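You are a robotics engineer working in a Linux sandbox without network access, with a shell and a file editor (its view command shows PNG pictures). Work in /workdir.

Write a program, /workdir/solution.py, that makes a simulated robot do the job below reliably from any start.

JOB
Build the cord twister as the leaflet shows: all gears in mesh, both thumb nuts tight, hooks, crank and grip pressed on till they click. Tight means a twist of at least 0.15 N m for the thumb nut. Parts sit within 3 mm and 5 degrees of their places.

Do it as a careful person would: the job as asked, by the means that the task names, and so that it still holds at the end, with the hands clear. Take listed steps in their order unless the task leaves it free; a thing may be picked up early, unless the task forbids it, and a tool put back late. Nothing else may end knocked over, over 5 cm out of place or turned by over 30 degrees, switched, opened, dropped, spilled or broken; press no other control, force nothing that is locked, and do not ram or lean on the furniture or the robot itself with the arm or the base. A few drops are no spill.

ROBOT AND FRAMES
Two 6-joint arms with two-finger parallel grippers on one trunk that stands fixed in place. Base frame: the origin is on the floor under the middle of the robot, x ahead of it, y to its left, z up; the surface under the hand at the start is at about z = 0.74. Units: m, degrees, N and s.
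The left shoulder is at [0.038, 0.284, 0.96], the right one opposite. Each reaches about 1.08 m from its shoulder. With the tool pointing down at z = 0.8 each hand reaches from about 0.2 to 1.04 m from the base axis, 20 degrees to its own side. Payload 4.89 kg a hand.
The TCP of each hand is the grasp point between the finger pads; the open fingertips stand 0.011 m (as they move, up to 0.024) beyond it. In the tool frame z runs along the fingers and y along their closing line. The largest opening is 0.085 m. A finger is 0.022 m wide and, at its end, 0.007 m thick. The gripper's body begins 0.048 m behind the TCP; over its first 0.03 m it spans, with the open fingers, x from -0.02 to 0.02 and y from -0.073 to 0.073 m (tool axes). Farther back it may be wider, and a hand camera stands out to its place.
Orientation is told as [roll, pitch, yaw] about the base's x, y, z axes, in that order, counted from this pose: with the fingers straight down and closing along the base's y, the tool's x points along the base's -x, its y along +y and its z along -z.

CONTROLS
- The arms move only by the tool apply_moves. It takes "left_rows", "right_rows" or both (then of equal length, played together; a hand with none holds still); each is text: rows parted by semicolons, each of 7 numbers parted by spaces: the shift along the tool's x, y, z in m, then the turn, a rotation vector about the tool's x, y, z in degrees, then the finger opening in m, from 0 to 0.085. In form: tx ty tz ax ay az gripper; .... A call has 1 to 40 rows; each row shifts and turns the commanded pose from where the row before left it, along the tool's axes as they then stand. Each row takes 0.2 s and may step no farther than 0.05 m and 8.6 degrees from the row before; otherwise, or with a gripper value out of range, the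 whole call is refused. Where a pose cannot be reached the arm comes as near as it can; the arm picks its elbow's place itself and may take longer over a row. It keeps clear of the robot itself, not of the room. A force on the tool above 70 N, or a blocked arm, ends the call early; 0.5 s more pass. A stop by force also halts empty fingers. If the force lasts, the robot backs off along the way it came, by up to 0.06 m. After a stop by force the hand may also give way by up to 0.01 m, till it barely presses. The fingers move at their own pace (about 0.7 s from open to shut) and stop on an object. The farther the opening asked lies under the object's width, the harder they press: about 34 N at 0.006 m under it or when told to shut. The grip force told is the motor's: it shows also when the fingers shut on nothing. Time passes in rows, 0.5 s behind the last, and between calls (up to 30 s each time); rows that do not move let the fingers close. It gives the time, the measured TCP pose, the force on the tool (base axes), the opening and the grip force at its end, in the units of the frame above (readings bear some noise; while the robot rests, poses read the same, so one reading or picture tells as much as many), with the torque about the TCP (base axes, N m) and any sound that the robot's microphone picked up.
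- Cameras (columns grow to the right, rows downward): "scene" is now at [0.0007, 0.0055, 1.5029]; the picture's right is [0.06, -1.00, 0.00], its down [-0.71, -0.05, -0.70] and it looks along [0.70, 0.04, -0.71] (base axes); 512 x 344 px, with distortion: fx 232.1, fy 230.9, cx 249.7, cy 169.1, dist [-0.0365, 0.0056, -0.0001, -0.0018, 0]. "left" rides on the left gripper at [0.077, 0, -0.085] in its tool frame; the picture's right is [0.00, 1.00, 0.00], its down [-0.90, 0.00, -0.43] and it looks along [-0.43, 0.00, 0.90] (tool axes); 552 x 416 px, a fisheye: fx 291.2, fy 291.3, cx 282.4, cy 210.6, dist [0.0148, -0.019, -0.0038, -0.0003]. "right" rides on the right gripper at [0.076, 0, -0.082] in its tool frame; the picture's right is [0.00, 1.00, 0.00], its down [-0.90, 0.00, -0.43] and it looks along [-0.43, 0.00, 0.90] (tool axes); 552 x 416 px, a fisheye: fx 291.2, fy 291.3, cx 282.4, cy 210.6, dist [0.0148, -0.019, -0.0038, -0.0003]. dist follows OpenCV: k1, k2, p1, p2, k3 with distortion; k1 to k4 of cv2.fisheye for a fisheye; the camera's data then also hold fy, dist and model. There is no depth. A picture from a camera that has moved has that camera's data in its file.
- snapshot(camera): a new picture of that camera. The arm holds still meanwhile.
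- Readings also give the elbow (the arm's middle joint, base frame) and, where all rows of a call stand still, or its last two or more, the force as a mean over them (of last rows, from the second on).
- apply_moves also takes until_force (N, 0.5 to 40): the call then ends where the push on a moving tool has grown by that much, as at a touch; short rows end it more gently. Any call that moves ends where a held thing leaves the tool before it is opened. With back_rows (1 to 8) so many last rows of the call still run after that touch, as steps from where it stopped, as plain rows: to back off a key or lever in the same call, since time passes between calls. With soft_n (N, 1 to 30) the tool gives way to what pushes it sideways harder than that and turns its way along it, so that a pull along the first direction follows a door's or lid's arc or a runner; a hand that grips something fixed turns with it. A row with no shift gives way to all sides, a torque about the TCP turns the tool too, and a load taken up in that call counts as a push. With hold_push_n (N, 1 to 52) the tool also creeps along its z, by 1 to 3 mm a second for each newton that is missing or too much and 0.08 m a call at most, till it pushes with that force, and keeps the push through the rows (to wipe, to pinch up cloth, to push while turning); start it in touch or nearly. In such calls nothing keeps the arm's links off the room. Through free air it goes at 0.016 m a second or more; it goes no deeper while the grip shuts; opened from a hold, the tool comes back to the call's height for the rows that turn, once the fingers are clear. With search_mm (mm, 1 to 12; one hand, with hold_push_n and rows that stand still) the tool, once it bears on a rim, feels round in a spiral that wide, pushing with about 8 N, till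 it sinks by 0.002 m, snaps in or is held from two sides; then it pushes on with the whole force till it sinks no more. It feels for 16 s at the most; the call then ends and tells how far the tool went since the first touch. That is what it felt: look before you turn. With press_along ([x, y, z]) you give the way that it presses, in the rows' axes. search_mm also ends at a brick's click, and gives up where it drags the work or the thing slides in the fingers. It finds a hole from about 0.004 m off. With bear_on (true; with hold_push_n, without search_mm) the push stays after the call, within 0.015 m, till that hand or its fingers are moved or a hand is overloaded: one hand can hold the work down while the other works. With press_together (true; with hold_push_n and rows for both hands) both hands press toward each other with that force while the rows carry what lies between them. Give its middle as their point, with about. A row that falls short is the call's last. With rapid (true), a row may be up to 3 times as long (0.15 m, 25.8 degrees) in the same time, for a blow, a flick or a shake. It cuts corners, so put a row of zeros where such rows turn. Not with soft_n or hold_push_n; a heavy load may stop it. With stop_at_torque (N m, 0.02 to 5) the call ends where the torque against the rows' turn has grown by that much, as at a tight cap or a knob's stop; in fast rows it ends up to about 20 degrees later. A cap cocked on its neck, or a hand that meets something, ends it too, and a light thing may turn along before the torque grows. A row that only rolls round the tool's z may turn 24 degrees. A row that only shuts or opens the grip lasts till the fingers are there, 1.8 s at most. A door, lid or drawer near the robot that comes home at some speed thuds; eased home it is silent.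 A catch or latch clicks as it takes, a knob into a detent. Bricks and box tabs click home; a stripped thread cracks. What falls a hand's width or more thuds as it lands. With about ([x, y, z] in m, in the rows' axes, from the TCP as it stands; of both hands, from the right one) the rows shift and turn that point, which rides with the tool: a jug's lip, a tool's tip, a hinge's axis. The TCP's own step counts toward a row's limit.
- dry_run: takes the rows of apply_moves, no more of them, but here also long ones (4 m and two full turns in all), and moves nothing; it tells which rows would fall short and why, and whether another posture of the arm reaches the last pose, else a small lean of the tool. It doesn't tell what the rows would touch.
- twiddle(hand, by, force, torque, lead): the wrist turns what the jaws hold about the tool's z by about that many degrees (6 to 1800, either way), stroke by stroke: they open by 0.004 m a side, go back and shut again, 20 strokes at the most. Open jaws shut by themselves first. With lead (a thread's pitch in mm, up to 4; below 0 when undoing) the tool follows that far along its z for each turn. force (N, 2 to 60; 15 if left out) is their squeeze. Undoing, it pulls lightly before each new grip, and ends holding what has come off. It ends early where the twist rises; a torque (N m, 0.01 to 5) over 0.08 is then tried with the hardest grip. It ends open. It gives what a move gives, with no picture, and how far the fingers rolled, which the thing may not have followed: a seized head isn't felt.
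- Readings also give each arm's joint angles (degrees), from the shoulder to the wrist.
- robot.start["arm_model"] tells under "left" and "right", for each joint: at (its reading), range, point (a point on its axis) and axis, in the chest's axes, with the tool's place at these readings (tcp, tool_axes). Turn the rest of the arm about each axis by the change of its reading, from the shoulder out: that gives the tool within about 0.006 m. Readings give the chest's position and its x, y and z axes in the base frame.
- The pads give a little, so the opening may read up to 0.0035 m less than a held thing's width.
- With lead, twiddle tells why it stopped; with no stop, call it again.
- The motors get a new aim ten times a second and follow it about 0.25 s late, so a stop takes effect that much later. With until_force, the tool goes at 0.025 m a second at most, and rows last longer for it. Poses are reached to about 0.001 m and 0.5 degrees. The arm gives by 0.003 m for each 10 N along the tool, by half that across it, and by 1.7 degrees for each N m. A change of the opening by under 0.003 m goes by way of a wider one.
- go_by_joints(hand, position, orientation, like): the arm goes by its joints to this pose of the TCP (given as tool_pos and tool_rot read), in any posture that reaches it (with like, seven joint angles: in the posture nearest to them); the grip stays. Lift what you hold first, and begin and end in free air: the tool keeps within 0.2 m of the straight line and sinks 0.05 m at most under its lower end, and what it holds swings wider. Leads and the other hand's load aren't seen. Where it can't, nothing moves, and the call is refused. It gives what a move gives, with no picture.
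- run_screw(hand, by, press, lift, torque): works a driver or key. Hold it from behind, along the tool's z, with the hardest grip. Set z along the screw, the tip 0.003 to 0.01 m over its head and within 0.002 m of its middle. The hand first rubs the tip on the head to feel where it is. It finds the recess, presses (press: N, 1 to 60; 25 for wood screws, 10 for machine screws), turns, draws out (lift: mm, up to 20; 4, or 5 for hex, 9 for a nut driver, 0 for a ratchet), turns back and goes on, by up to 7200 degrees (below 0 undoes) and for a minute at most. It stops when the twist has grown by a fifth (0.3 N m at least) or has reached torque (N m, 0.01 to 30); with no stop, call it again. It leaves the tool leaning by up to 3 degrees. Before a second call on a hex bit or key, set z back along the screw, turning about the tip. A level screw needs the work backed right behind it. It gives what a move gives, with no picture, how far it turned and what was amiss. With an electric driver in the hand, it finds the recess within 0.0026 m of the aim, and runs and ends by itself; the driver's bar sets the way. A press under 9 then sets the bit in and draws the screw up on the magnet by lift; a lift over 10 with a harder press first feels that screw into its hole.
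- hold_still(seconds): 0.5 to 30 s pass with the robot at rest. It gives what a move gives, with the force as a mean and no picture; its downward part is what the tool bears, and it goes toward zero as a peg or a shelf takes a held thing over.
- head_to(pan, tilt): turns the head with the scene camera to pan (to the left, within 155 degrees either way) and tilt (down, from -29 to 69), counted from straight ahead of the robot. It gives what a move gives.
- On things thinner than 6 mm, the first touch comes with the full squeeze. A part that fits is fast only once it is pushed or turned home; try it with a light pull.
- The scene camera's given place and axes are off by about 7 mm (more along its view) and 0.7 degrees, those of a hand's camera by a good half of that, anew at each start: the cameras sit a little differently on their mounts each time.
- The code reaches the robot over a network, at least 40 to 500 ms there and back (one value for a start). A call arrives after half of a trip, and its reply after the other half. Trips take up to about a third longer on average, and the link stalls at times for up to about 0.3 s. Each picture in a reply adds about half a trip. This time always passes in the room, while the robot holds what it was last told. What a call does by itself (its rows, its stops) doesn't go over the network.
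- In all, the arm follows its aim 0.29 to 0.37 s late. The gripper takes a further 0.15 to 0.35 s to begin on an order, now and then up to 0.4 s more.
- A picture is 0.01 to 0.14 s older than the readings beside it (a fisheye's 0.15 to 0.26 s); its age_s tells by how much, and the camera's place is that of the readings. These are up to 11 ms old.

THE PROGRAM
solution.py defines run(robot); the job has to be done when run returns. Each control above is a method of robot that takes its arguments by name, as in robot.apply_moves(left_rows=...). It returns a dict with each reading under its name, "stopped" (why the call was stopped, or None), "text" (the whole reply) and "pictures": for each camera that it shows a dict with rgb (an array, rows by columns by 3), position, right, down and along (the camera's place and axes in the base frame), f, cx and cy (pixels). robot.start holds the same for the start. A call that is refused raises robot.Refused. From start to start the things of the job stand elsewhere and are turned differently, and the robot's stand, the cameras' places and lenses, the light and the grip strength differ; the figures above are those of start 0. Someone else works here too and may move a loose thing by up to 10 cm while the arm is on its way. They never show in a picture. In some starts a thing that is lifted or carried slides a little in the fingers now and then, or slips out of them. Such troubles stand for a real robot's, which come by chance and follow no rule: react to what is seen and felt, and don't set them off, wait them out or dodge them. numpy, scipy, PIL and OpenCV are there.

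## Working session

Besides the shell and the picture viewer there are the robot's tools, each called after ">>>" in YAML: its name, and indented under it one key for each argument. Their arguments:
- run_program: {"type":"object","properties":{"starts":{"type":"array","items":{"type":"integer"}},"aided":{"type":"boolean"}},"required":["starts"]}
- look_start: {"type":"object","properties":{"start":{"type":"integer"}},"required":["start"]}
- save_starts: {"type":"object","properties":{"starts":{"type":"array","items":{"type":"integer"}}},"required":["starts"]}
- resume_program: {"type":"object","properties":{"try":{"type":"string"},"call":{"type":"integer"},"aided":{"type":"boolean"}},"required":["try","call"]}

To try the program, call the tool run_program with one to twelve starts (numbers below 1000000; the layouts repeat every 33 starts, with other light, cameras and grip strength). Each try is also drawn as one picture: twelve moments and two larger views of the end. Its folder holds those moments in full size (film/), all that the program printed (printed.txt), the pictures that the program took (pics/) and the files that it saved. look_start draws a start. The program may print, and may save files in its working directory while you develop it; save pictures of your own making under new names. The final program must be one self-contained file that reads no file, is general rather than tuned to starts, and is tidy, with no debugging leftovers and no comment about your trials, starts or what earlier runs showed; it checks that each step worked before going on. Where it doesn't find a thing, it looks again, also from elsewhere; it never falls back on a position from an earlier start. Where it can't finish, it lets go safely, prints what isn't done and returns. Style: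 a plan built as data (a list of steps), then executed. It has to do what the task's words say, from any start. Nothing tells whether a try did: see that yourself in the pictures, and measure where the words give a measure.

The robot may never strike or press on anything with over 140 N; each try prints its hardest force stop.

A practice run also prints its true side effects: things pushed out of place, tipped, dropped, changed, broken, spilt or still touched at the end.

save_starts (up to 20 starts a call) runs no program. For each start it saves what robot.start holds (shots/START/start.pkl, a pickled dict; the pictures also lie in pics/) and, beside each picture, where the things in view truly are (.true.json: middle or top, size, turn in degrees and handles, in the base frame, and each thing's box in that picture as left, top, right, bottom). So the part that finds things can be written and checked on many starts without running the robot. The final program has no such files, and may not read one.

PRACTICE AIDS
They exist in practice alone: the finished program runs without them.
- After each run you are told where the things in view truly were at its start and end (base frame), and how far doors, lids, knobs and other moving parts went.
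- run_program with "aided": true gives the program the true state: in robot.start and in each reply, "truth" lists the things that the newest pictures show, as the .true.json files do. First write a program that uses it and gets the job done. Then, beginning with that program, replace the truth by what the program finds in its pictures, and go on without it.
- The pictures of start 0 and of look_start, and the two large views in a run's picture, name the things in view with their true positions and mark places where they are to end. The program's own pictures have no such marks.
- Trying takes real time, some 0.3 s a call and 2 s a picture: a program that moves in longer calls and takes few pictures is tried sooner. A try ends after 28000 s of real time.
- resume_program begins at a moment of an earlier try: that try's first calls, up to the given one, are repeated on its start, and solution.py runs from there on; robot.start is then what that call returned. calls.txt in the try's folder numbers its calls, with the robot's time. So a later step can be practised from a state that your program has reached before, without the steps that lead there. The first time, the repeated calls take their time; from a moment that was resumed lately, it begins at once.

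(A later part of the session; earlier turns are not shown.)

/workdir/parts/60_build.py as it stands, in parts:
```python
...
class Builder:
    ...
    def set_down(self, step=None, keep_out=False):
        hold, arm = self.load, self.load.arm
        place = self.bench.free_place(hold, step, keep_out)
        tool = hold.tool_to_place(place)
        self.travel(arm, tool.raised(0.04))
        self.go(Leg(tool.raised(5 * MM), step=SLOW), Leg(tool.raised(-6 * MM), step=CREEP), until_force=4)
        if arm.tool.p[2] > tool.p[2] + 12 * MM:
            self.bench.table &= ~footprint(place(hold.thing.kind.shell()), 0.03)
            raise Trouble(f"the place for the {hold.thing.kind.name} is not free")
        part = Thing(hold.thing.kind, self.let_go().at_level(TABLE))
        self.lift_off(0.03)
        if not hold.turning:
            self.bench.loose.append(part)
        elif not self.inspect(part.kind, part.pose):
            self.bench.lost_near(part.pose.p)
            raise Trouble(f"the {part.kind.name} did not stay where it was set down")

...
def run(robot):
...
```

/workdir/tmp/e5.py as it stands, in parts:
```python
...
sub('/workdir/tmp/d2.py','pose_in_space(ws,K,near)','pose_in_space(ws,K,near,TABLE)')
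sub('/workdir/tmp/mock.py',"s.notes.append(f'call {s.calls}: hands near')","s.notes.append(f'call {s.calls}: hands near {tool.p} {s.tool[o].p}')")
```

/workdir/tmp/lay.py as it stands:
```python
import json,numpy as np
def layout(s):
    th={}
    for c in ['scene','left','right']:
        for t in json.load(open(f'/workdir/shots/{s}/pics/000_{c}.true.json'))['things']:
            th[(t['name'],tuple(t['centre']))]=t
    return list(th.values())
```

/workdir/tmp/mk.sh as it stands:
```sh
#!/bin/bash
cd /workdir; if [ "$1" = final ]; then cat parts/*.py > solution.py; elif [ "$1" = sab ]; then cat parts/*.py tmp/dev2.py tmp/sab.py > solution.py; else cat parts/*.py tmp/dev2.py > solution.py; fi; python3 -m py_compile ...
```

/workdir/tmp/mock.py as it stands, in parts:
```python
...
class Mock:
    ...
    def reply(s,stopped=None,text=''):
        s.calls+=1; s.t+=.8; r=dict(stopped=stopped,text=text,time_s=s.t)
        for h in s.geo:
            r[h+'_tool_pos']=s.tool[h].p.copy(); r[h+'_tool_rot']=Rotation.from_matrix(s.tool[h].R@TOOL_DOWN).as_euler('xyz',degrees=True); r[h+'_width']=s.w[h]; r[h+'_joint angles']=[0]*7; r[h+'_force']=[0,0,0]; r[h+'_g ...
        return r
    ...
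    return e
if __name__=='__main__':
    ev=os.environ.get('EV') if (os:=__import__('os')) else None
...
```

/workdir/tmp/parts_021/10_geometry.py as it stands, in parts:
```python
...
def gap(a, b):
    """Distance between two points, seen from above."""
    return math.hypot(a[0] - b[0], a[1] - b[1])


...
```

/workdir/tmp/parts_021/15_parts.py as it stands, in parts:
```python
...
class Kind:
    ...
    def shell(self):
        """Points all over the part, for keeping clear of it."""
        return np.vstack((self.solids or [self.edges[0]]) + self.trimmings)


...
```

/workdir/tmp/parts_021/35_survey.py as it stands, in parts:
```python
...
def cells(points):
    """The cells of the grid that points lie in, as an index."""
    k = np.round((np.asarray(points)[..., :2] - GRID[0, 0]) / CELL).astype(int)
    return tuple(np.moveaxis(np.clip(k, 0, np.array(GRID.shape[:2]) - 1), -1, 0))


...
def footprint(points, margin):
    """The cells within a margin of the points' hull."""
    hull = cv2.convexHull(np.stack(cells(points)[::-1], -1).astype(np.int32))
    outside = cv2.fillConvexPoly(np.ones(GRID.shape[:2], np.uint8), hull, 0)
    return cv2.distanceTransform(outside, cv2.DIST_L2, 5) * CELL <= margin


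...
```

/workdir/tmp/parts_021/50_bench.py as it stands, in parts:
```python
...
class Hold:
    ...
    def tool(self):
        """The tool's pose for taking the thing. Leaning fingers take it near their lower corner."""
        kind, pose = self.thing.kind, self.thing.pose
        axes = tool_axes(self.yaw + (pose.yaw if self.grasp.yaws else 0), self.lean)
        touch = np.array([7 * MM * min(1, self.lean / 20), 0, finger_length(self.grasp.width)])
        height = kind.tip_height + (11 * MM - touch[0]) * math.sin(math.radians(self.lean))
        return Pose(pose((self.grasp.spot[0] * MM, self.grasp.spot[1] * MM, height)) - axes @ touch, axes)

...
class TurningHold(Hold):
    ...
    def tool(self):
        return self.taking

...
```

```bash
cd /workdir; cat parts/20_camera.py parts/30_fit.py
```

```text
# ------------------------------------------------------------------ pictures

TINTS = {
    "yellow": lambda r, g, b, total: 2.5 * (np.minimum(r, g) - b) / total,
    "red": lambda r, g, b, total: 2.0 * (r - np.maximum(g, b)) / total,
    "blue": lambda r, g, b, total: 2.5 * (b - r) / total,
    "green": lambda r, g, b, total: 3.0 * (g - np.maximum(r, b)) / total,
    "wood": lambda r, g, b, total: 4.5 * (r - b) / total,
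    "any": lambda r, g, b, total: np.log(np.dstack([r, g, b]) + 0.08),
    "dark": lambda r, g, b, total: -np.log(np.maximum(np.maximum(r, g), b) + 0.08),
    "white": lambda r, g, b, total: 1.6 * np.log(0.5 * (g + b) + 0.08),
    "pale": lambda r, g, b, total: 1.6 * np.log(0.5 * (r + g) + 0.08) + 2.0 * (r - b) / total,
}


def tint_of(rgb, name):
    """How much each pixel looks like the named material."""
    r, g, b = cv2.split(cv2.GaussianBlur(np.maximum(rgb, 0), (0, 0), 0.6))
    return TINTS[name](r, g, b, r + g + b + 0.25)


def fall(inside, outside):
    """How much a tint falls from inside to outside. For the tint of any material, every change counts."""
    change = inside - outside
    return change if change.ndim == 2 else np.linalg.norm(change, axis=2) - 0.04


class View:
    """A picture of a hand camera, with the table's grey as 1. `mount` is the camera's pose on the tool."""

    def __init__(self, picture, grey, tool, mount, width):
        self.rgb = (picture["rgb"] / grey).astype(np.float32)
        self.tints = {}
        self.focus = np.array([picture["f"], picture["fy"]])
        self.centre = np.array([picture["cx"], picture["cy"]])
        self.dist = np.array(picture["dist"], float)
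        self.tool, self.width = tool, width
        self.remount(mount)

    def remount(self, mount):
        self.mount, self.eye, self.open = mount, self.tool @ mount, None

    def shows(self, pixels, behind=()):
        """Which pixels lie in the picture, clear of the gripper and of the solids named."""
        if self.open is None:
            rows, columns = np.indices(self.rgb.shape[:2])
            inside = np.hypot(columns - self.centre[0], rows - self.centre[1]) < 1.0 * self.focus[0]
            self.open = np.pad(inside[4:-4, 4:-4], 4).astype(np.uint8)
            self.blank(self.open, [self.tool(solid) for solid in gripper_solids(self.width)])
        mask = self.blank(self.open.copy(), behind) if len(behind) else self.open
        k = np.clip(np.round(pixels), 0, np.array(mask.shape[::-1]) - 1).astype(int)
        return mask[k[..., 1], k[..., 0]] > 0

    def blank(self, mask, solids):
        for solid in solids:
            between = (solid[:, None] + solid[None]).reshape(-1, 3) / 2 if len(solid) <= 16 else solid
            hull = cv2.convexHull(np.round(self.project(between)).astype(np.int32))
            cv2.fillConvexPoly(mask, hull, 0)
            cv2.polylines(mask, [hull], True, 0, 4)
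        return mask

    def without(self, solids):
        """A copy in which these solids are painted out."""
        view = copy.copy(self)
        kept = self.blank(np.ones(self.rgb.shape[:2], np.uint8), solids)
        view.rgb, view.tints = np.where(kept[..., None], self.rgb, np.float32(1)), {}
        view.open = kept * self.shows(np.indices(kept.shape[::-1]).T)
        return view

    def tint(self, name):
        if name not in self.tints:
            self.tints[name] = tint_of(self.rgb, name)
        return self.tints[name]

    def bulge(self, angle):
        k, a = self.dist, angle * angle
        return 1 + a * (k[0] + a * (k[1] + a * (k[2] + a * k[3])))

    def project(self, points):
        q = (np.asarray(points, float) - self.eye.p) @ self.eye.R
        radius = np.hypot(q[..., 0], q[..., 1]) + 1e-12
        angle = np.minimum(np.arctan2(radius, q[..., 2]), 1.45)
        return q[..., :2] * (angle * self.bulge(angle) / radius)[..., None] * self.focus + self.centre

    def rays(self, pixels):
        q = (np.asarray(pixels, float) - self.centre) / self.focus
        radius = np.hypot(q[..., 0], q[..., 1]) + 1e-12
        angle = radius
        for _ in range(6):
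            angle = radius / self.bulge(angle)
        ray = np.concatenate([q * (np.sin(angle) / radius)[..., None], np.cos(angle)[..., None]], -1)
        return ray @ self.eye.R.T

    def at_height(self, pixels, z):
        ray = self.rays(pixels)
        return self.eye.p + ray * ((z - self.eye.p[2]) / np.minimum(ray[..., 2], -1e-3))[..., None]


def sample(image, pixels):
    pixels = np.asarray(pixels, np.float32)
    return cv2.remap(image, pixels[..., 0], pixels[..., 1], cv2.INTER_CUBIC, borderMode=cv2.BORDER_REPLICATE)


def silhouette(view, solids, pose):
    """Points (in the thing's own axes) on the outline of a union of convex solids, and the outline's normals."""
    spots, hulls = [], []
    for solid in solids:
        pixels = view.project(pose(solid))
        order = cv2.convexHull(pixels.astype(np.float32), clockwise=False, returnPoints=False)[:, 0]
        order = np.append(order, order[0])
        hull, corners = pixels[order], solid[order]
        sides = np.diff(hull, axis=0)
        length = np.hypot(sides[:, 0], sides[:, 1]) + 1e-9
        run = np.append(0, np.cumsum(length))
        at = np.linspace(0, run[-1], int(np.clip(run[-1] / 1.3, 4, 400)), endpoint=False)
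        k = np.searchsorted(run, at, side="right") - 1
        share = ((at - run[k]) / length[k])[:, None]
        spots.append((corners[k] + share * (corners[k + 1] - corners[k]), hull[k] + share * sides[k],
                      np.c_[sides[k, 1], -sides[k, 0]] / length[k, None]))
        hulls.append(hull)
    points, pixels, normals = (np.concatenate(column) for column in zip(*spots))
    corner = np.floor(pixels.min(0)) - 5
    size = ((np.ceil(pixels.max(0)) + 5 - corner) * 3).astype(int)
    cover = np.zeros((size[1], size[0]), np.uint8)
    for hull in hulls:
        cv2.fillConvexPoly(cover, np.round((hull - corner) * 48).astype(np.int32), 1, shift=4)
    free = np.ones(len(points), bool)
    for out in (0.8, 1.6, 2.4):
        k = np.round((pixels + out * normals - corner) * 3).astype(int)
        free &= cover[k[:, 1], k[:, 0]] == 0
    return points[free], normals[free]


def find_edges(view, tint, pixels, normals, reach):
    """Along each normal, where the tint falls most steeply: the offsets (px) and the drops there."""
    steps = np.arange(-reach - 2, reach + 2.01, 0.25)
    line = pixels[:, None] + normals[:, None] * steps[None, :, None]
    level, colour = sample(view.tint(tint), line), sample(view.rgb, line)
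    drop = fall(level[:, :-8], level[:, 8:])
    change = np.linalg.norm(colour[:, 1:-7] - colour[:, 7:-1], axis=2)
    steps, row = steps[4:-4], np.arange(len(pixels))
    k = np.clip(np.argmax(drop * np.exp(-0.5 * (steps / reach) ** 2), 1), 1, len(steps) - 2)
    strength = drop[row, k]
    for _ in range(4):
        uphill = (change[row, k + 1] > change[row, k]).astype(int) - (change[row, k - 1] > change[row, k])
        k = np.clip(k + uphill, 1, len(steps) - 2)
    before, peak, after = change[row, k - 1], change[row, k], change[row, k + 1]
    bend = np.minimum(before - 2 * peak + after, -1e-6)
    return steps[k] + 0.25 * np.clip(0.5 * (before - after) / bend, -1, 1), strength


# ------------------------------------------------------------------ fitting shapes to pictures

EDGE_DROP = 0.09
FIT_ERRORS = (ValueError, cv2.error)
ON_TABLE = np.diag([20.0, 20, 0, 0, 0, 20])


def quality_of(fit):
    """A fit is a pose and its quality."""
    return fit[1]


def outline(view, kind, pose, behind=()):
    """The visible edge points of a thing: in its own axes, as pixels, and their normals in the picture."""
    if kind.solids:
        points, normals = silhouette(view, kind.solids, pose)
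        pixels = view.project(pose(points))
    else:
        points, outward = kind.edges
        if kind is BASE:
            side_shows = ((pose.inverse()(view.eye.p) - points) * outward).sum(1) > -5 * MM
            keep = (points[:, 2] == 0) | ~side_shows
            points, outward = points[keep], outward[keep]
        pixels = view.project(pose(points))
        along = view.project(pose(points + 0.1 * MM * np.cross(UP, outward))) - pixels
        normals = np.c_[-along[:, 1], along[:, 0]] / (np.linalg.norm(along, axis=1)[:, None] + 1e-12)
    seen = view.shows(pixels, behind)
    return points[seen], pixels[seen], normals[seen]


def base_sides_seen(view, pose, behind=()):
    """How many edge points a view has on the base's short sides, and on its long ones."""
    u = np.abs(outline(view, BASE, pose, behind)[0][:, 0]) / MM
    short = np.isclose(u, 130) | np.isclose(u, 139.6)
    return np.array([short.sum(), (~short).sum()])


def match_edges(view, kind, pose, reach, behind=()):
    """Edge points of the model, the picture's edges next to them, their normals, and which of those are real."""
    points, pixels, normals = outline(view, kind, pose, behind)
    if not len(points):
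        return points, pixels, normals, np.zeros(0, bool)
    offset, drop = find_edges(view, kind.tint, pixels, normals, reach)
    return points, pixels + normals * offset[:, None], normals, drop > EDGE_DROP


def misfits(views, pose, matches):
    """How far (px) the model's edge points lie off the real edges that they were matched with."""
    return np.concatenate([((view.project(pose(points)) - pixels) * normals).sum(1)[real]
                           for view, (points, pixels, normals, real) in zip(views, matches)])


def agreement(view, kind, pose, behind=()):
    """The share of the outline that lies on an edge of the right material."""
    match = match_edges(view, kind, pose, 2, behind)
    if len(match[0]) < 10:
        return 0.0
    return float(np.sum(np.abs(misfits([view], pose, [match])) < 1.0) / len(match[0]))


def robust_steps(residuals, x, scale):
    """Gauss-Newton steps that discount outliers. x counts in units of its expected spread."""
    for _ in range(3):
        r = residuals(x)
        slope = np.array([(residuals(x + 1e-3 * e) - r) / 1e-3 for e in np.eye(len(x))]).T
        weight = 1 / (1 + (r / scale) ** 2)
        x = x - np.linalg.solve(slope.T @ (slope * weight[:, None]) + np.eye(len(x)), slope.T @ (weight * r) + x)
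    return x


def refine(views, kind, guess, freedom, reaches=(3, 2, 2), behind=()):
    """Fits a pose to the edges. The columns of `freedom` are the ways (mm, degrees) in which it may be off."""
    x = np.zeros(freedom.shape[1])
    for reach in reaches:
        matches = [match_edges(view, kind, guess.nudged(freedom @ x), reach, behind) for view in views]
        x = robust_steps(lambda y: misfits(views, guess.nudged(freedom @ y), matches), x, 0.25 * reach)
    pose = guess.nudged(freedom @ x)
    return pose, float(np.mean([agreement(view, kind, pose, behind) for view in views]))


def contrast(view, kind, pose, shifts, behind=(), depth=1.5):
    """For each shift in the picture, how much more the inside of the outline has the thing's tint than the outside."""
    _, pixels, normals = outline(view, kind, pose, behind)
    if len(pixels) < 10:
        return np.full(len(shifts), -1.0)
    stride = len(pixels) // 150 + 1
    at, normals = pixels[None, ::stride] + shifts[:, None], normals[::stride] * depth
    tint = view.tint(kind.tint)
    return np.clip(fall(sample(tint, at - normals), sample(tint, at + normals)), -0.4, 0.4).mean(1)


def best_match(view, kind, guess, middle, moves, behind=()):
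    """The guess, turned a little about its axis and shifted by one of the moves, so that it fits the picture best."""
    shifts = view.project(middle + moves) - view.project(middle)
    turns = np.arange(-21, 22, 2) if kind.period and kind is not PLATE else [0]
    poses = [guess @ Pose.flat(0, 0, 0, yaw) for yaw in turns if abs(yaw) <= kind.period / 2 + 1]
    scores = np.array([contrast(view, kind, pose, shifts, behind) for pose in poses])
    best, move = np.unravel_index(np.argmax(scores), scores.shape)
    return poses[best].shifted(moves[move])


def locate(view, kind, guess, radius, turns=None):
    """Finds an upright thing within `radius` of a guess, at the guess's height."""
    if turns is None:
        turns = np.arange(0, kind.period, 4 if kind.period < 360 else 10) if kind.period else [0]
    middle = guess.p + UP * min(kind.height / 2, 8 * MM)
    span = radius * view.focus[0] / np.linalg.norm(middle - view.eye.p)
    grid = np.linspace(-span, span, int(np.clip(span, 2, 20)) * 2 + 1)
    shifts = np.stack(np.meshgrid(grid, grid), -1).reshape(-1, 2)
    poses = [guess.nudged(np.array([0, 0, 0, 0, 0, angle])) for angle in turns]
    scores = np.array([contrast(view, kind, pose, shifts) for pose in poses])
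    best, shift = np.unravel_index(np.argmax(scores), scores.shape)
    moved = view.at_height(view.project(middle) + shifts[shift], middle[2]) - middle
    return refine([view], kind, poses[best].shifted(moved), ON_TABLE, (4, 3, 2))


def calibrate(views, base):
    """Fits the camera's mount and the base's pose to pictures taken from several sides."""
    stated = views[0].mount
    spread = np.array([5.0, 5, 8, 0.6, 0.6, 0.6])
    x = np.zeros(12)

    def apply(y):
        mount = stated.nudged(y[:6] * spread)
        for view in views:
            view.remount(mount)
        return base.nudged(ON_TABLE @ y[6:])

    for reach in (16, 12, 8, 5, 3, 2, 2):
        pose = apply(x)
        matches = [match_edges(view, BASE, pose, reach) for view in views]
        x = robust_steps(lambda y: misfits(views, apply(y), matches), x, 0.25 * reach)
    pose = apply(x)
    return views[0].mount, pose, min(agreement(view, BASE, pose) for view in views)
```

```bash
cd /workdir; cat parts/35_survey.py parts/37_fallen.py
```

```text
# ------------------------------------------------------------------ finding things on the table

CELL = 2 * MM
GRID = np.stack(np.meshgrid(np.arange(0.46, 1.16, CELL), np.arange(-0.82, 0.72, CELL), indexing="ij"), -1)
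FOUND = 0.6


@dataclass(eq=False)
class Thing:
    kind: Kind
    pose: Pose

    def shell(self):
        return self.pose(self.kind.shell())

    def top(self):
        return self.shell()[:, 2].max()

    def bulk(self):
        """Convex solids that contain the thing."""
        return [self.pose(solid) for solid in PLATE_BLOCKS] if self.kind is PLATE else [self.shell()]

    def same_as(self, other):
        return other.kind is self.kind and gap(other.pose.p, self.pose.p) < 4 * MM


def on_plane(places, z):
    return np.concatenate([places, np.full((*places.shape[:-1], 1), z)], -1)


def cells(points):
    """The cells of the grid that points lie in, as an index."""
    k = np.round((np.asarray(points)[..., :2] - GRID[0, 0]) / CELL).astype(int)
    return tuple(np.moveaxis(np.clip(k, 0, np.array(GRID.shape[:2]) - 1), -1, 0))


def table_colour(view):
    middle = GRID[(np.abs(GRID - (0.8, 0)) < (0.18, 0.5)).all(-1)][::7]
    pixels = view.project(on_plane(middle, TABLE))
    return np.median(sample(view.rgb, pixels[None, view.shows(pixels)])[0], 0)


def mosaic(views, z, unseen=1.0):
    """The pictures laid on a level plane, the nearer ones counting more."""
    points, colour, total = on_plane(GRID, z), unseen * 1e-9, 1e-9
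    for view in views:
        pixels = view.project(points)
        weight = view.shows(pixels) / np.linalg.norm(points - view.eye.p, axis=2) ** 6
        colour, total = colour + sample(view.rgb, pixels) * weight[..., None], total + weight
    return (colour / total[..., None]).astype(np.float32)


def rim_contrast(tint, points, normals, depth):
    """For each cell, how much the tint falls across an outline centred there."""
    half = int(np.abs(points[:, :2]).max() / CELL + depth / CELL) + 2
    kernel = np.zeros((2 * half + 1,) * 2, np.float32)
    for sign in (1, -1):
        k = np.round((points - sign * depth * normals)[:, :2] / CELL).astype(int) + half
        np.add.at(kernel, (k[:, 0], k[:, 1]), sign / len(points))
    return cv2.filter2D(tint, -1, kernel)


def nearest_views(views, point, count=3):
    showing = [view for view in views if view.shows(view.project(point))]
    return sorted(showing, key=lambda view: np.linalg.norm(view.eye.p - point))[:count]


def footprint(points, margin):
    """The cells within a margin of the points' hull."""
    hull = cv2.convexHull(np.stack(cells(points)[::-1], -1).astype(np.int32))
    outside = cv2.fillConvexPoly(np.ones(GRID.shape[:2], np.uint8), hull, 0)
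    return cv2.distanceTransform(outside, cv2.DIST_L2, 5) * CELL <= margin


def depth_in(area):
    """How far each cell lies inside an area (or, below zero, outside it)."""
    inside, outside = (cv2.distanceTransform(side.astype(np.uint8), cv2.DIST_L2, 5) for side in (area, ~area))
    return (inside - outside) * CELL


def find_large(views, kind, heights, allowed):
    """The pose of the base or the plate, at whichever of the heights fits best, and how well it fits.
    Only several views together tell a height; the base is sought before the cameras agree, so view by view."""
    top = kind.edges[0][:, 2].max()
    fits = []
    for z in heights:
        tint = np.clip(cv2.GaussianBlur(tint_of(mosaic(views, z + top), kind.tint), (0, 0), 1.2), 0, 0.6)
        yaws = np.arange(0, 180 if kind is BASE else 360, 3)
        peaks = [cv2.minMaxLoc(rim_contrast(tint, *(Pose.flat(0, 0, 0, yaw)(e) for e in kind.edges), 4 * MM),
                               allowed.astype(np.uint8)) for yaw in yaws]
        best = int(np.argmax([peak[1] for peak in peaks]))
        guess = Pose.flat(*GRID[peaks[best][3][::-1]], z, yaws[best])
        near = nearest_views(views, guess.p)
        groups = [[view] for view in near] if kind is BASE else [near]
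        fits += [refine(group, kind, guess, ON_TABLE, (6, 4, 3, 2)) for group in groups if group]
    return max(fits, key=quality_of, default=(None, 0.0))


def facing_pins(views, base):
    """The base's pose, turned by half a turn if its pins stand the other way round."""
    def roughness(pose):
        ring = drum((1, 6), (3, 6), (5, 6))
        patches = np.array([pose(ring + (u * MM, v * MM, 0)) for u, v in (IDLER_PIN, *HOOK_PINS[2:])])
        return sum((sample(view.tint("white"), view.project(patches)).std(1)
                    * view.shows(view.project(patches)).all(1)).sum() for view in views)

    return max(base, base @ Pose.flat(0, 0, 0, 180), key=roughness)


def confirm(views, kind, guess):
    """Fits an upright part near a guess. Its quality is how well the nearest views agree with it."""
    near = nearest_views(views, guess.p + UP * 8 * MM)
    if not near:
        return guess, 0.0
    looks = kind.on_table or kind
    pose, quality = locate(near[0], looks, guess, 16 * MM if kind is CRANK else 6 * MM)
    if quality < 0.4:
        return pose, quality
    others = [refine([view], looks, pose, np.diag([0.5, 0.5, 0, 0, 0, 2]), (2,))[1] for view in near[1:]]
    return pose, float(np.mean([quality] + sorted(others)[-1:]))


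def find_small(views, wanted, z, allowed):
    """Upright small parts at height z, in the allowed cells. `wanted` tells how many of each kind there can be."""
    picture, fits = mosaic(views, z + 8 * MM), []
    for kind, count in wanted.items():
        radius = 9 * MM if kind is CRANK else min(kind.radius, 0.75 * kind.radius + 2.5 * MM)
        tint = cv2.GaussianBlur(tint_of(picture, (kind.on_table or kind).tint), (0, 0), 0.8)
        score = rim_contrast(tint, *edge_table(round_edge((0, 0), radius / MM, 0, 1)), 4 * MM)
        score[~allowed] = 0
        for _ in range(count + 6):
            _, peak, _, cell = cv2.minMaxLoc(score)
            if peak < 0.1:
                break
            cv2.circle(score, cell, int(2 * radius / CELL), 0.0, -1)
            fits.append((kind, *confirm(views, kind, Pose.flat(*GRID[cell[::-1]], z))))
    things = []
    for kind, pose, quality in sorted(fits, key=lambda fit: -fit[2]):
        apart = all(gap(pose.p, thing.pose.p) > 15 * MM for thing in things)
        if quality > FOUND and apart and sum(thing.kind is kind for thing in things) < wanted[kind]:
            things.append(Thing(kind, pose))
    return things


def largest_patch(area):
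    """The largest patch of an area, with all that it encloses."""
    rim = max(cv2.findContours(area, cv2.RETR_EXTERNAL, cv2.CHAIN_APPROX_SIMPLE)[0], key=cv2.contourArea)
    return cv2.fillPoly(np.zeros_like(area), [rim], 1)


def table_top(views):
    """The cells that belong to the table: the largest grey patch, with the things that stand on it."""
    picture = cv2.GaussianBlur(mosaic(views, TABLE, unseen=0.0), (0, 0), 1.5)
    level = picture.mean(2)
    grey = (level > 0.55) & (level < 1.35) & (np.ptp(picture, axis=2) < 0.1 * level)
    grey = cv2.morphologyEx(grey.astype(np.uint8), cv2.MORPH_OPEN, np.ones((7, 7), np.uint8))
    top = cv2.morphologyEx(np.pad(largest_patch(grey), 40), cv2.MORPH_CLOSE, np.ones((35, 35), np.uint8))
    return largest_patch(top)[40:-40, 40:-40] > 0


# ------------------------------------------------------------------ finding a part that has fallen

ANY_WAY = np.diag([10.0, 10, 10, 15, 15, 15])
UPRIGHT = np.diag([10.0, 10, 10, 0, 0, 15])
FALL_HEIGHTS = TABLE + np.array([0, 16, 30, 46]) * MM


def likely_places(views, kind, odds):
    """The places that look most like a part of this kind, however it lies and whatever it lies on."""
    if kind is PLATE:
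        pose, _ = find_large(views, PLATE, FALL_HEIGHTS, odds > 0)
        return [pose] if pose else []
    rim = edge_table(round_edge((0, 0), np.clip(kind.radius / MM, 9, 13) * (1 + 0.5 * (0 < kind.period < 360)), 0, 1))
    tints = [tint_of(mosaic(views, z + 7 * MM), (kind.on_table or kind).tint) for z in FALL_HEIGHTS]
    scores = np.array([rim_contrast(cv2.GaussianBlur(tint, (0, 0), 1.5), *rim, 7 * MM) for tint in tints]) * odds
    places = []
    while len(places) < 4 and scores.max() > 0:
        level, *cell = np.unravel_index(np.argmax(scores), scores.shape)
        places.append(Pose((*GRID[tuple(cell)], FALL_HEIGHTS[level])))
        scores[:, np.linalg.norm(GRID - GRID[tuple(cell)], axis=2) < 0.03] = 0
    return places


def blob_middle(views, kind, near):
    """The point in space where all views show a patch of the part's tint."""
    across, heights = np.arange(-16, 17, 2) * MM, TABLE + np.arange(4, 64, 2) * MM
    points = np.stack(np.meshgrid(near[0] + across, near[1] + across, heights), -1).reshape(len(across), -1, 3)
    score = 0
    for view in views:
        tint = view.tint((kind.on_table or kind).tint)
        size = 0.6 * min(kind.radius, 0.02) * view.focus[0] / np.linalg.norm(view.eye.p - near)
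        patch = cv2.GaussianBlur(tint, (0, 0), size) - cv2.GaussianBlur(tint, (0, 0), 2 * size)
        score += np.sqrt(np.maximum(sample(patch, view.project(points)), 0))
    return points.reshape(-1, 3)[np.argmax(score)]


def best_guesses(views, kind, middle, tilts, count):
    """The poses round a middle point whose outlines fit the views best."""
    spins = np.arange(0, kind.period, 10 if kind.period < 360 else 20) if kind.period else [0]
    turns = [turn((0, 0, way)) @ turn((0, tilt, 0)) @ turn((0, 0, spin)) for tilt in tilts for spin in spins
             for way in np.linspace(0, 360, 1 + int(20 * math.sin(math.radians(tilt))), endpoint=False)]
    shifts = np.stack(np.meshgrid(*[np.arange(-6, 7, 1.5)] * 2), -1).reshape(-1, 2)
    return sorted((Pose(middle - R @ kind.middle, R) for R in turns),
                  key=lambda pose: -sum(contrast(view, kind, pose, shifts, depth=2.0).max() for view in views))[:count]


def right_way_round(views, kind, pose):
    """Signs (0 to 0.15) that the part's ends are not mixed up: a hook's wire on top, or else the bore below."""
    def shades(view, *profile):
        return sample(view.tint("dark"), view.project(pose(drum(*profile))).reshape(len(profile), -1, 2))

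    if kind is HOOK:
        return min(0.15, np.median([shades(view, (1, 22), (3, 24), (6, 27), (6, 31), (2, 35)).std() for view in views]))
    facing = [view for view in views
              if pose.R[:, 2] @ (pose.p - view.eye.p) > 0.25 * np.linalg.norm(pose.p - view.eye.p)]
    bores = [shades(view, (1.5, 0)).mean() - shades(view, (5, 0)).mean() for view in facing]
    return 0.0 if kind.tint == "dark" else np.clip(max(bores, default=0) / 2, 0, 0.15)


def can_rest(kind, pose, level):
    """Whether a part stays in this pose on a level surface."""
    shell = pose(kind.shell())
    lowest = shell[:, 2].min()
    feet = cv2.convexHull((shell[shell[:, 2] < lowest + 1.5 * MM, :2] / MM).astype(np.float32))
    return abs(lowest - level) < 2 * MM and cv2.pointPolygonTest(feet, tuple(pose(kind.middle)[:2] / MM), True) > -2


def pose_in_space(views, kind, near, floor):
    """Fits a part that lies in any way near a place and above a level, from views all round it.
    Returns its pose and the quality."""
    if kind is PLATE:
        guesses = [near.raised(z) @ Pose.flat(0, 0, 0, yaw) for z in (-0.01, 0, 0.01) for yaw in (0, 180)]
        return max((refine(views, kind, guess, ANY_WAY, (16, 12, 8, 5, 3, 2, 2)) for guess in guesses), key=quality_of)
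    middle = blob_middle(views, kind, near.p)
    on_sheet = [locate(view, kind, near.at_level(TABLE + SHEET_HEIGHT), 16 * MM)[0] for view in views if kind is HOOK]
    fits = [refine(views, kind, guess, UPRIGHT, (4, 3, 2)) for guess in on_sheet]
    flip = Pose((0, 0, np.ptp(kind.solids[0][:, 2]) + 2 * kind.solids[0][:, 2].min()), turn((180, 0, 0)))
    standing, lying = (kind.on_table or kind, [0], 2, UPRIGHT), (kind, range(0, 181, 18), 8, ANY_WAY)
    for looks, tilts, count, freedom in (standing, lying):
        guesses = best_guesses(views, looks, middle, tilts, count)
        fit = max((refine(views, looks, guess, freedom, (8, 6, 4, 3, 2)) for guess in guesses), key=quality_of)
        fits += [fit, refine(views, kind, fit[0] @ flip, freedom, (4, 3, 2))]

    def likelihood(fit):
        pose, quality = fit
        resting = any(can_rest(kind, pose, z) for z in (TABLE, TABLE + SHEET_HEIGHT))
        level = not 0.1 < pose.tilt < 179.9
        sunk = pose(kind.shell())[:, 2].min() < floor - 3 * MM
        return quality + 0.1 * resting - 0.2 * sunk + right_way_round(views, kind, pose) + 0.07 * level

    pose, quality = max(fits, key=likelihood)
    return pose @ flip if kind is SPACER and pose.tilt > 90 else pose, quality
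```

```bash
cd /workdir; tmp/mk.sh final; cd tmp; cat lib.py | head -8; ls ../shots | tr '\n' ' '; cat > blocked.py <<'E'
import sys
src=open('/workdir/tmp/mock.py').read().split("if __name__=='__main__':")[0]
exec(src)
class Blocked(Mock):
    spot=None
    def apply_moves(s,left_rows=None,right_rows=None,until_force=None,**k):
        h='left' if left_rows else 'right'
        if until_force==4 and s.held[h] and not footprint(s.base.shell(),0)[cells(s.tool[h].p)]:
            if s.spot is None: s.spot=s.tool[h].p.copy()
            print('set down',s.held[h][0].kind.name,s.tool[h].p)
            if gap(s.spot,s.tool[h].p)<.02 and not getattr(s,'over',0): return s.reply('force')
            s.over=1
        return Mock.apply_moves(s,left_rows,right_rows,until_force,**k)
for n in map(int,sys.argv[1:]):
    m=Blocked(n); run(m); print('==',n,len(m.on),m.notes[:5])
E
timeout 550 python3 blocked.py 0 & timeout 550 python3 blocked.py 5 > /tmp/b5.txt & timeout 550 python3 blocked.py 12 > /tmp/b12.txt; wait; cat /tmp/b5.txt /tmp/b12.txt
```

```text
1840 solution.py
import glob,pickle,sys
src=''.join(open(f).read() for f in sorted(glob.glob('/workdir/parts/*.py')))
exec(compile(src,'parts','exec'))
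sys.path.insert(0,'/workdir/tmp')
def load8(s):
    d=pickle.load(open(f'/workdir/runs/008_start{s}/log.pkl','rb')); return d['log'],d['truth']
def stated(e):
    c=e['pic']; return Pose(*e['tool']).inverse()@Pose(c['position'],Rotation.from_matrix(np.array([c['right'],c['down'],c['along']],float).T).as_matrix())
0 1 10 11 12 13 14 15 16 17 18 19 2 3 4 5 6 7 8 9 set down cord hook [ 0.648 -0.08   0.809]
cord hook: the place for the cord hook is not free
set down cord hook [ 0.648 -0.17   0.809]
The cord twister is built.
== 0 17 []
set down hook gear [ 0.72  -0.28   0.815]
hook gear: the place for the hook gear is not free
set down hook gear [ 0.64  -0.36   0.815]
set down hook gear [ 0.81  -0.02   0.815]
set down cross plate [0.734 0.006 0.806]
set down crank [ 0.83  -0.301  0.808]
The cord twister is built.
== 5 17 ['call 46: hands near [0.592 0.273 0.841] [0.55 0.5  1.  ]', 'call 46: hands near [0.592 0.273 0.841] [0.55 0.5  1.  ]', 'call 46: hands near [0.592 0.273 0.828] [0.55 0.5  1.  ]', 'call 46: hands near [0.592 0.273 0.814] [0.55 0.5  1.  ]', 'call 47: hands near [0.592 0.273 0.814] [0.55 0.5  1.  ]']
set down spacer [ 0.8   -0.06   0.807]
spacer: the place for the spacer is not free
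set down spacer [ 0.72  -0.1    0.807]
set down thumb nut [ 0.8   -0.06   0.807]
set down thumb nut [ 0.629 -0.04   0.809]
The cord twister is built.
== 12 17 []
```

```bash
cd /workdir; tmp/mk.sh final; cp solution.py tmp/solution_022.py; grep -n -E "open\(|pickle|truth|import os|Spy|say\(" solution.py; awk 'length>120' solution.py | wc -l; python3 -m pyflakes solution.py 2>&1 | head; tail -12 solution.py
```

```text
1840 solution.py
0
python3.13: No module named pyflakes
            except self.troubles as trouble:
                print(trouble)


def run(robot):
    builder = Builder(robot)
    for step in PLAN:
        if not builder.carry_out(step):
            break
    builder.withdraw()
    missing = [step.kind.name for step in PLAN if step not in builder.done]
    print("Not fitted: " + ", ".join(missing) if missing else "The cord twister is built.")
```

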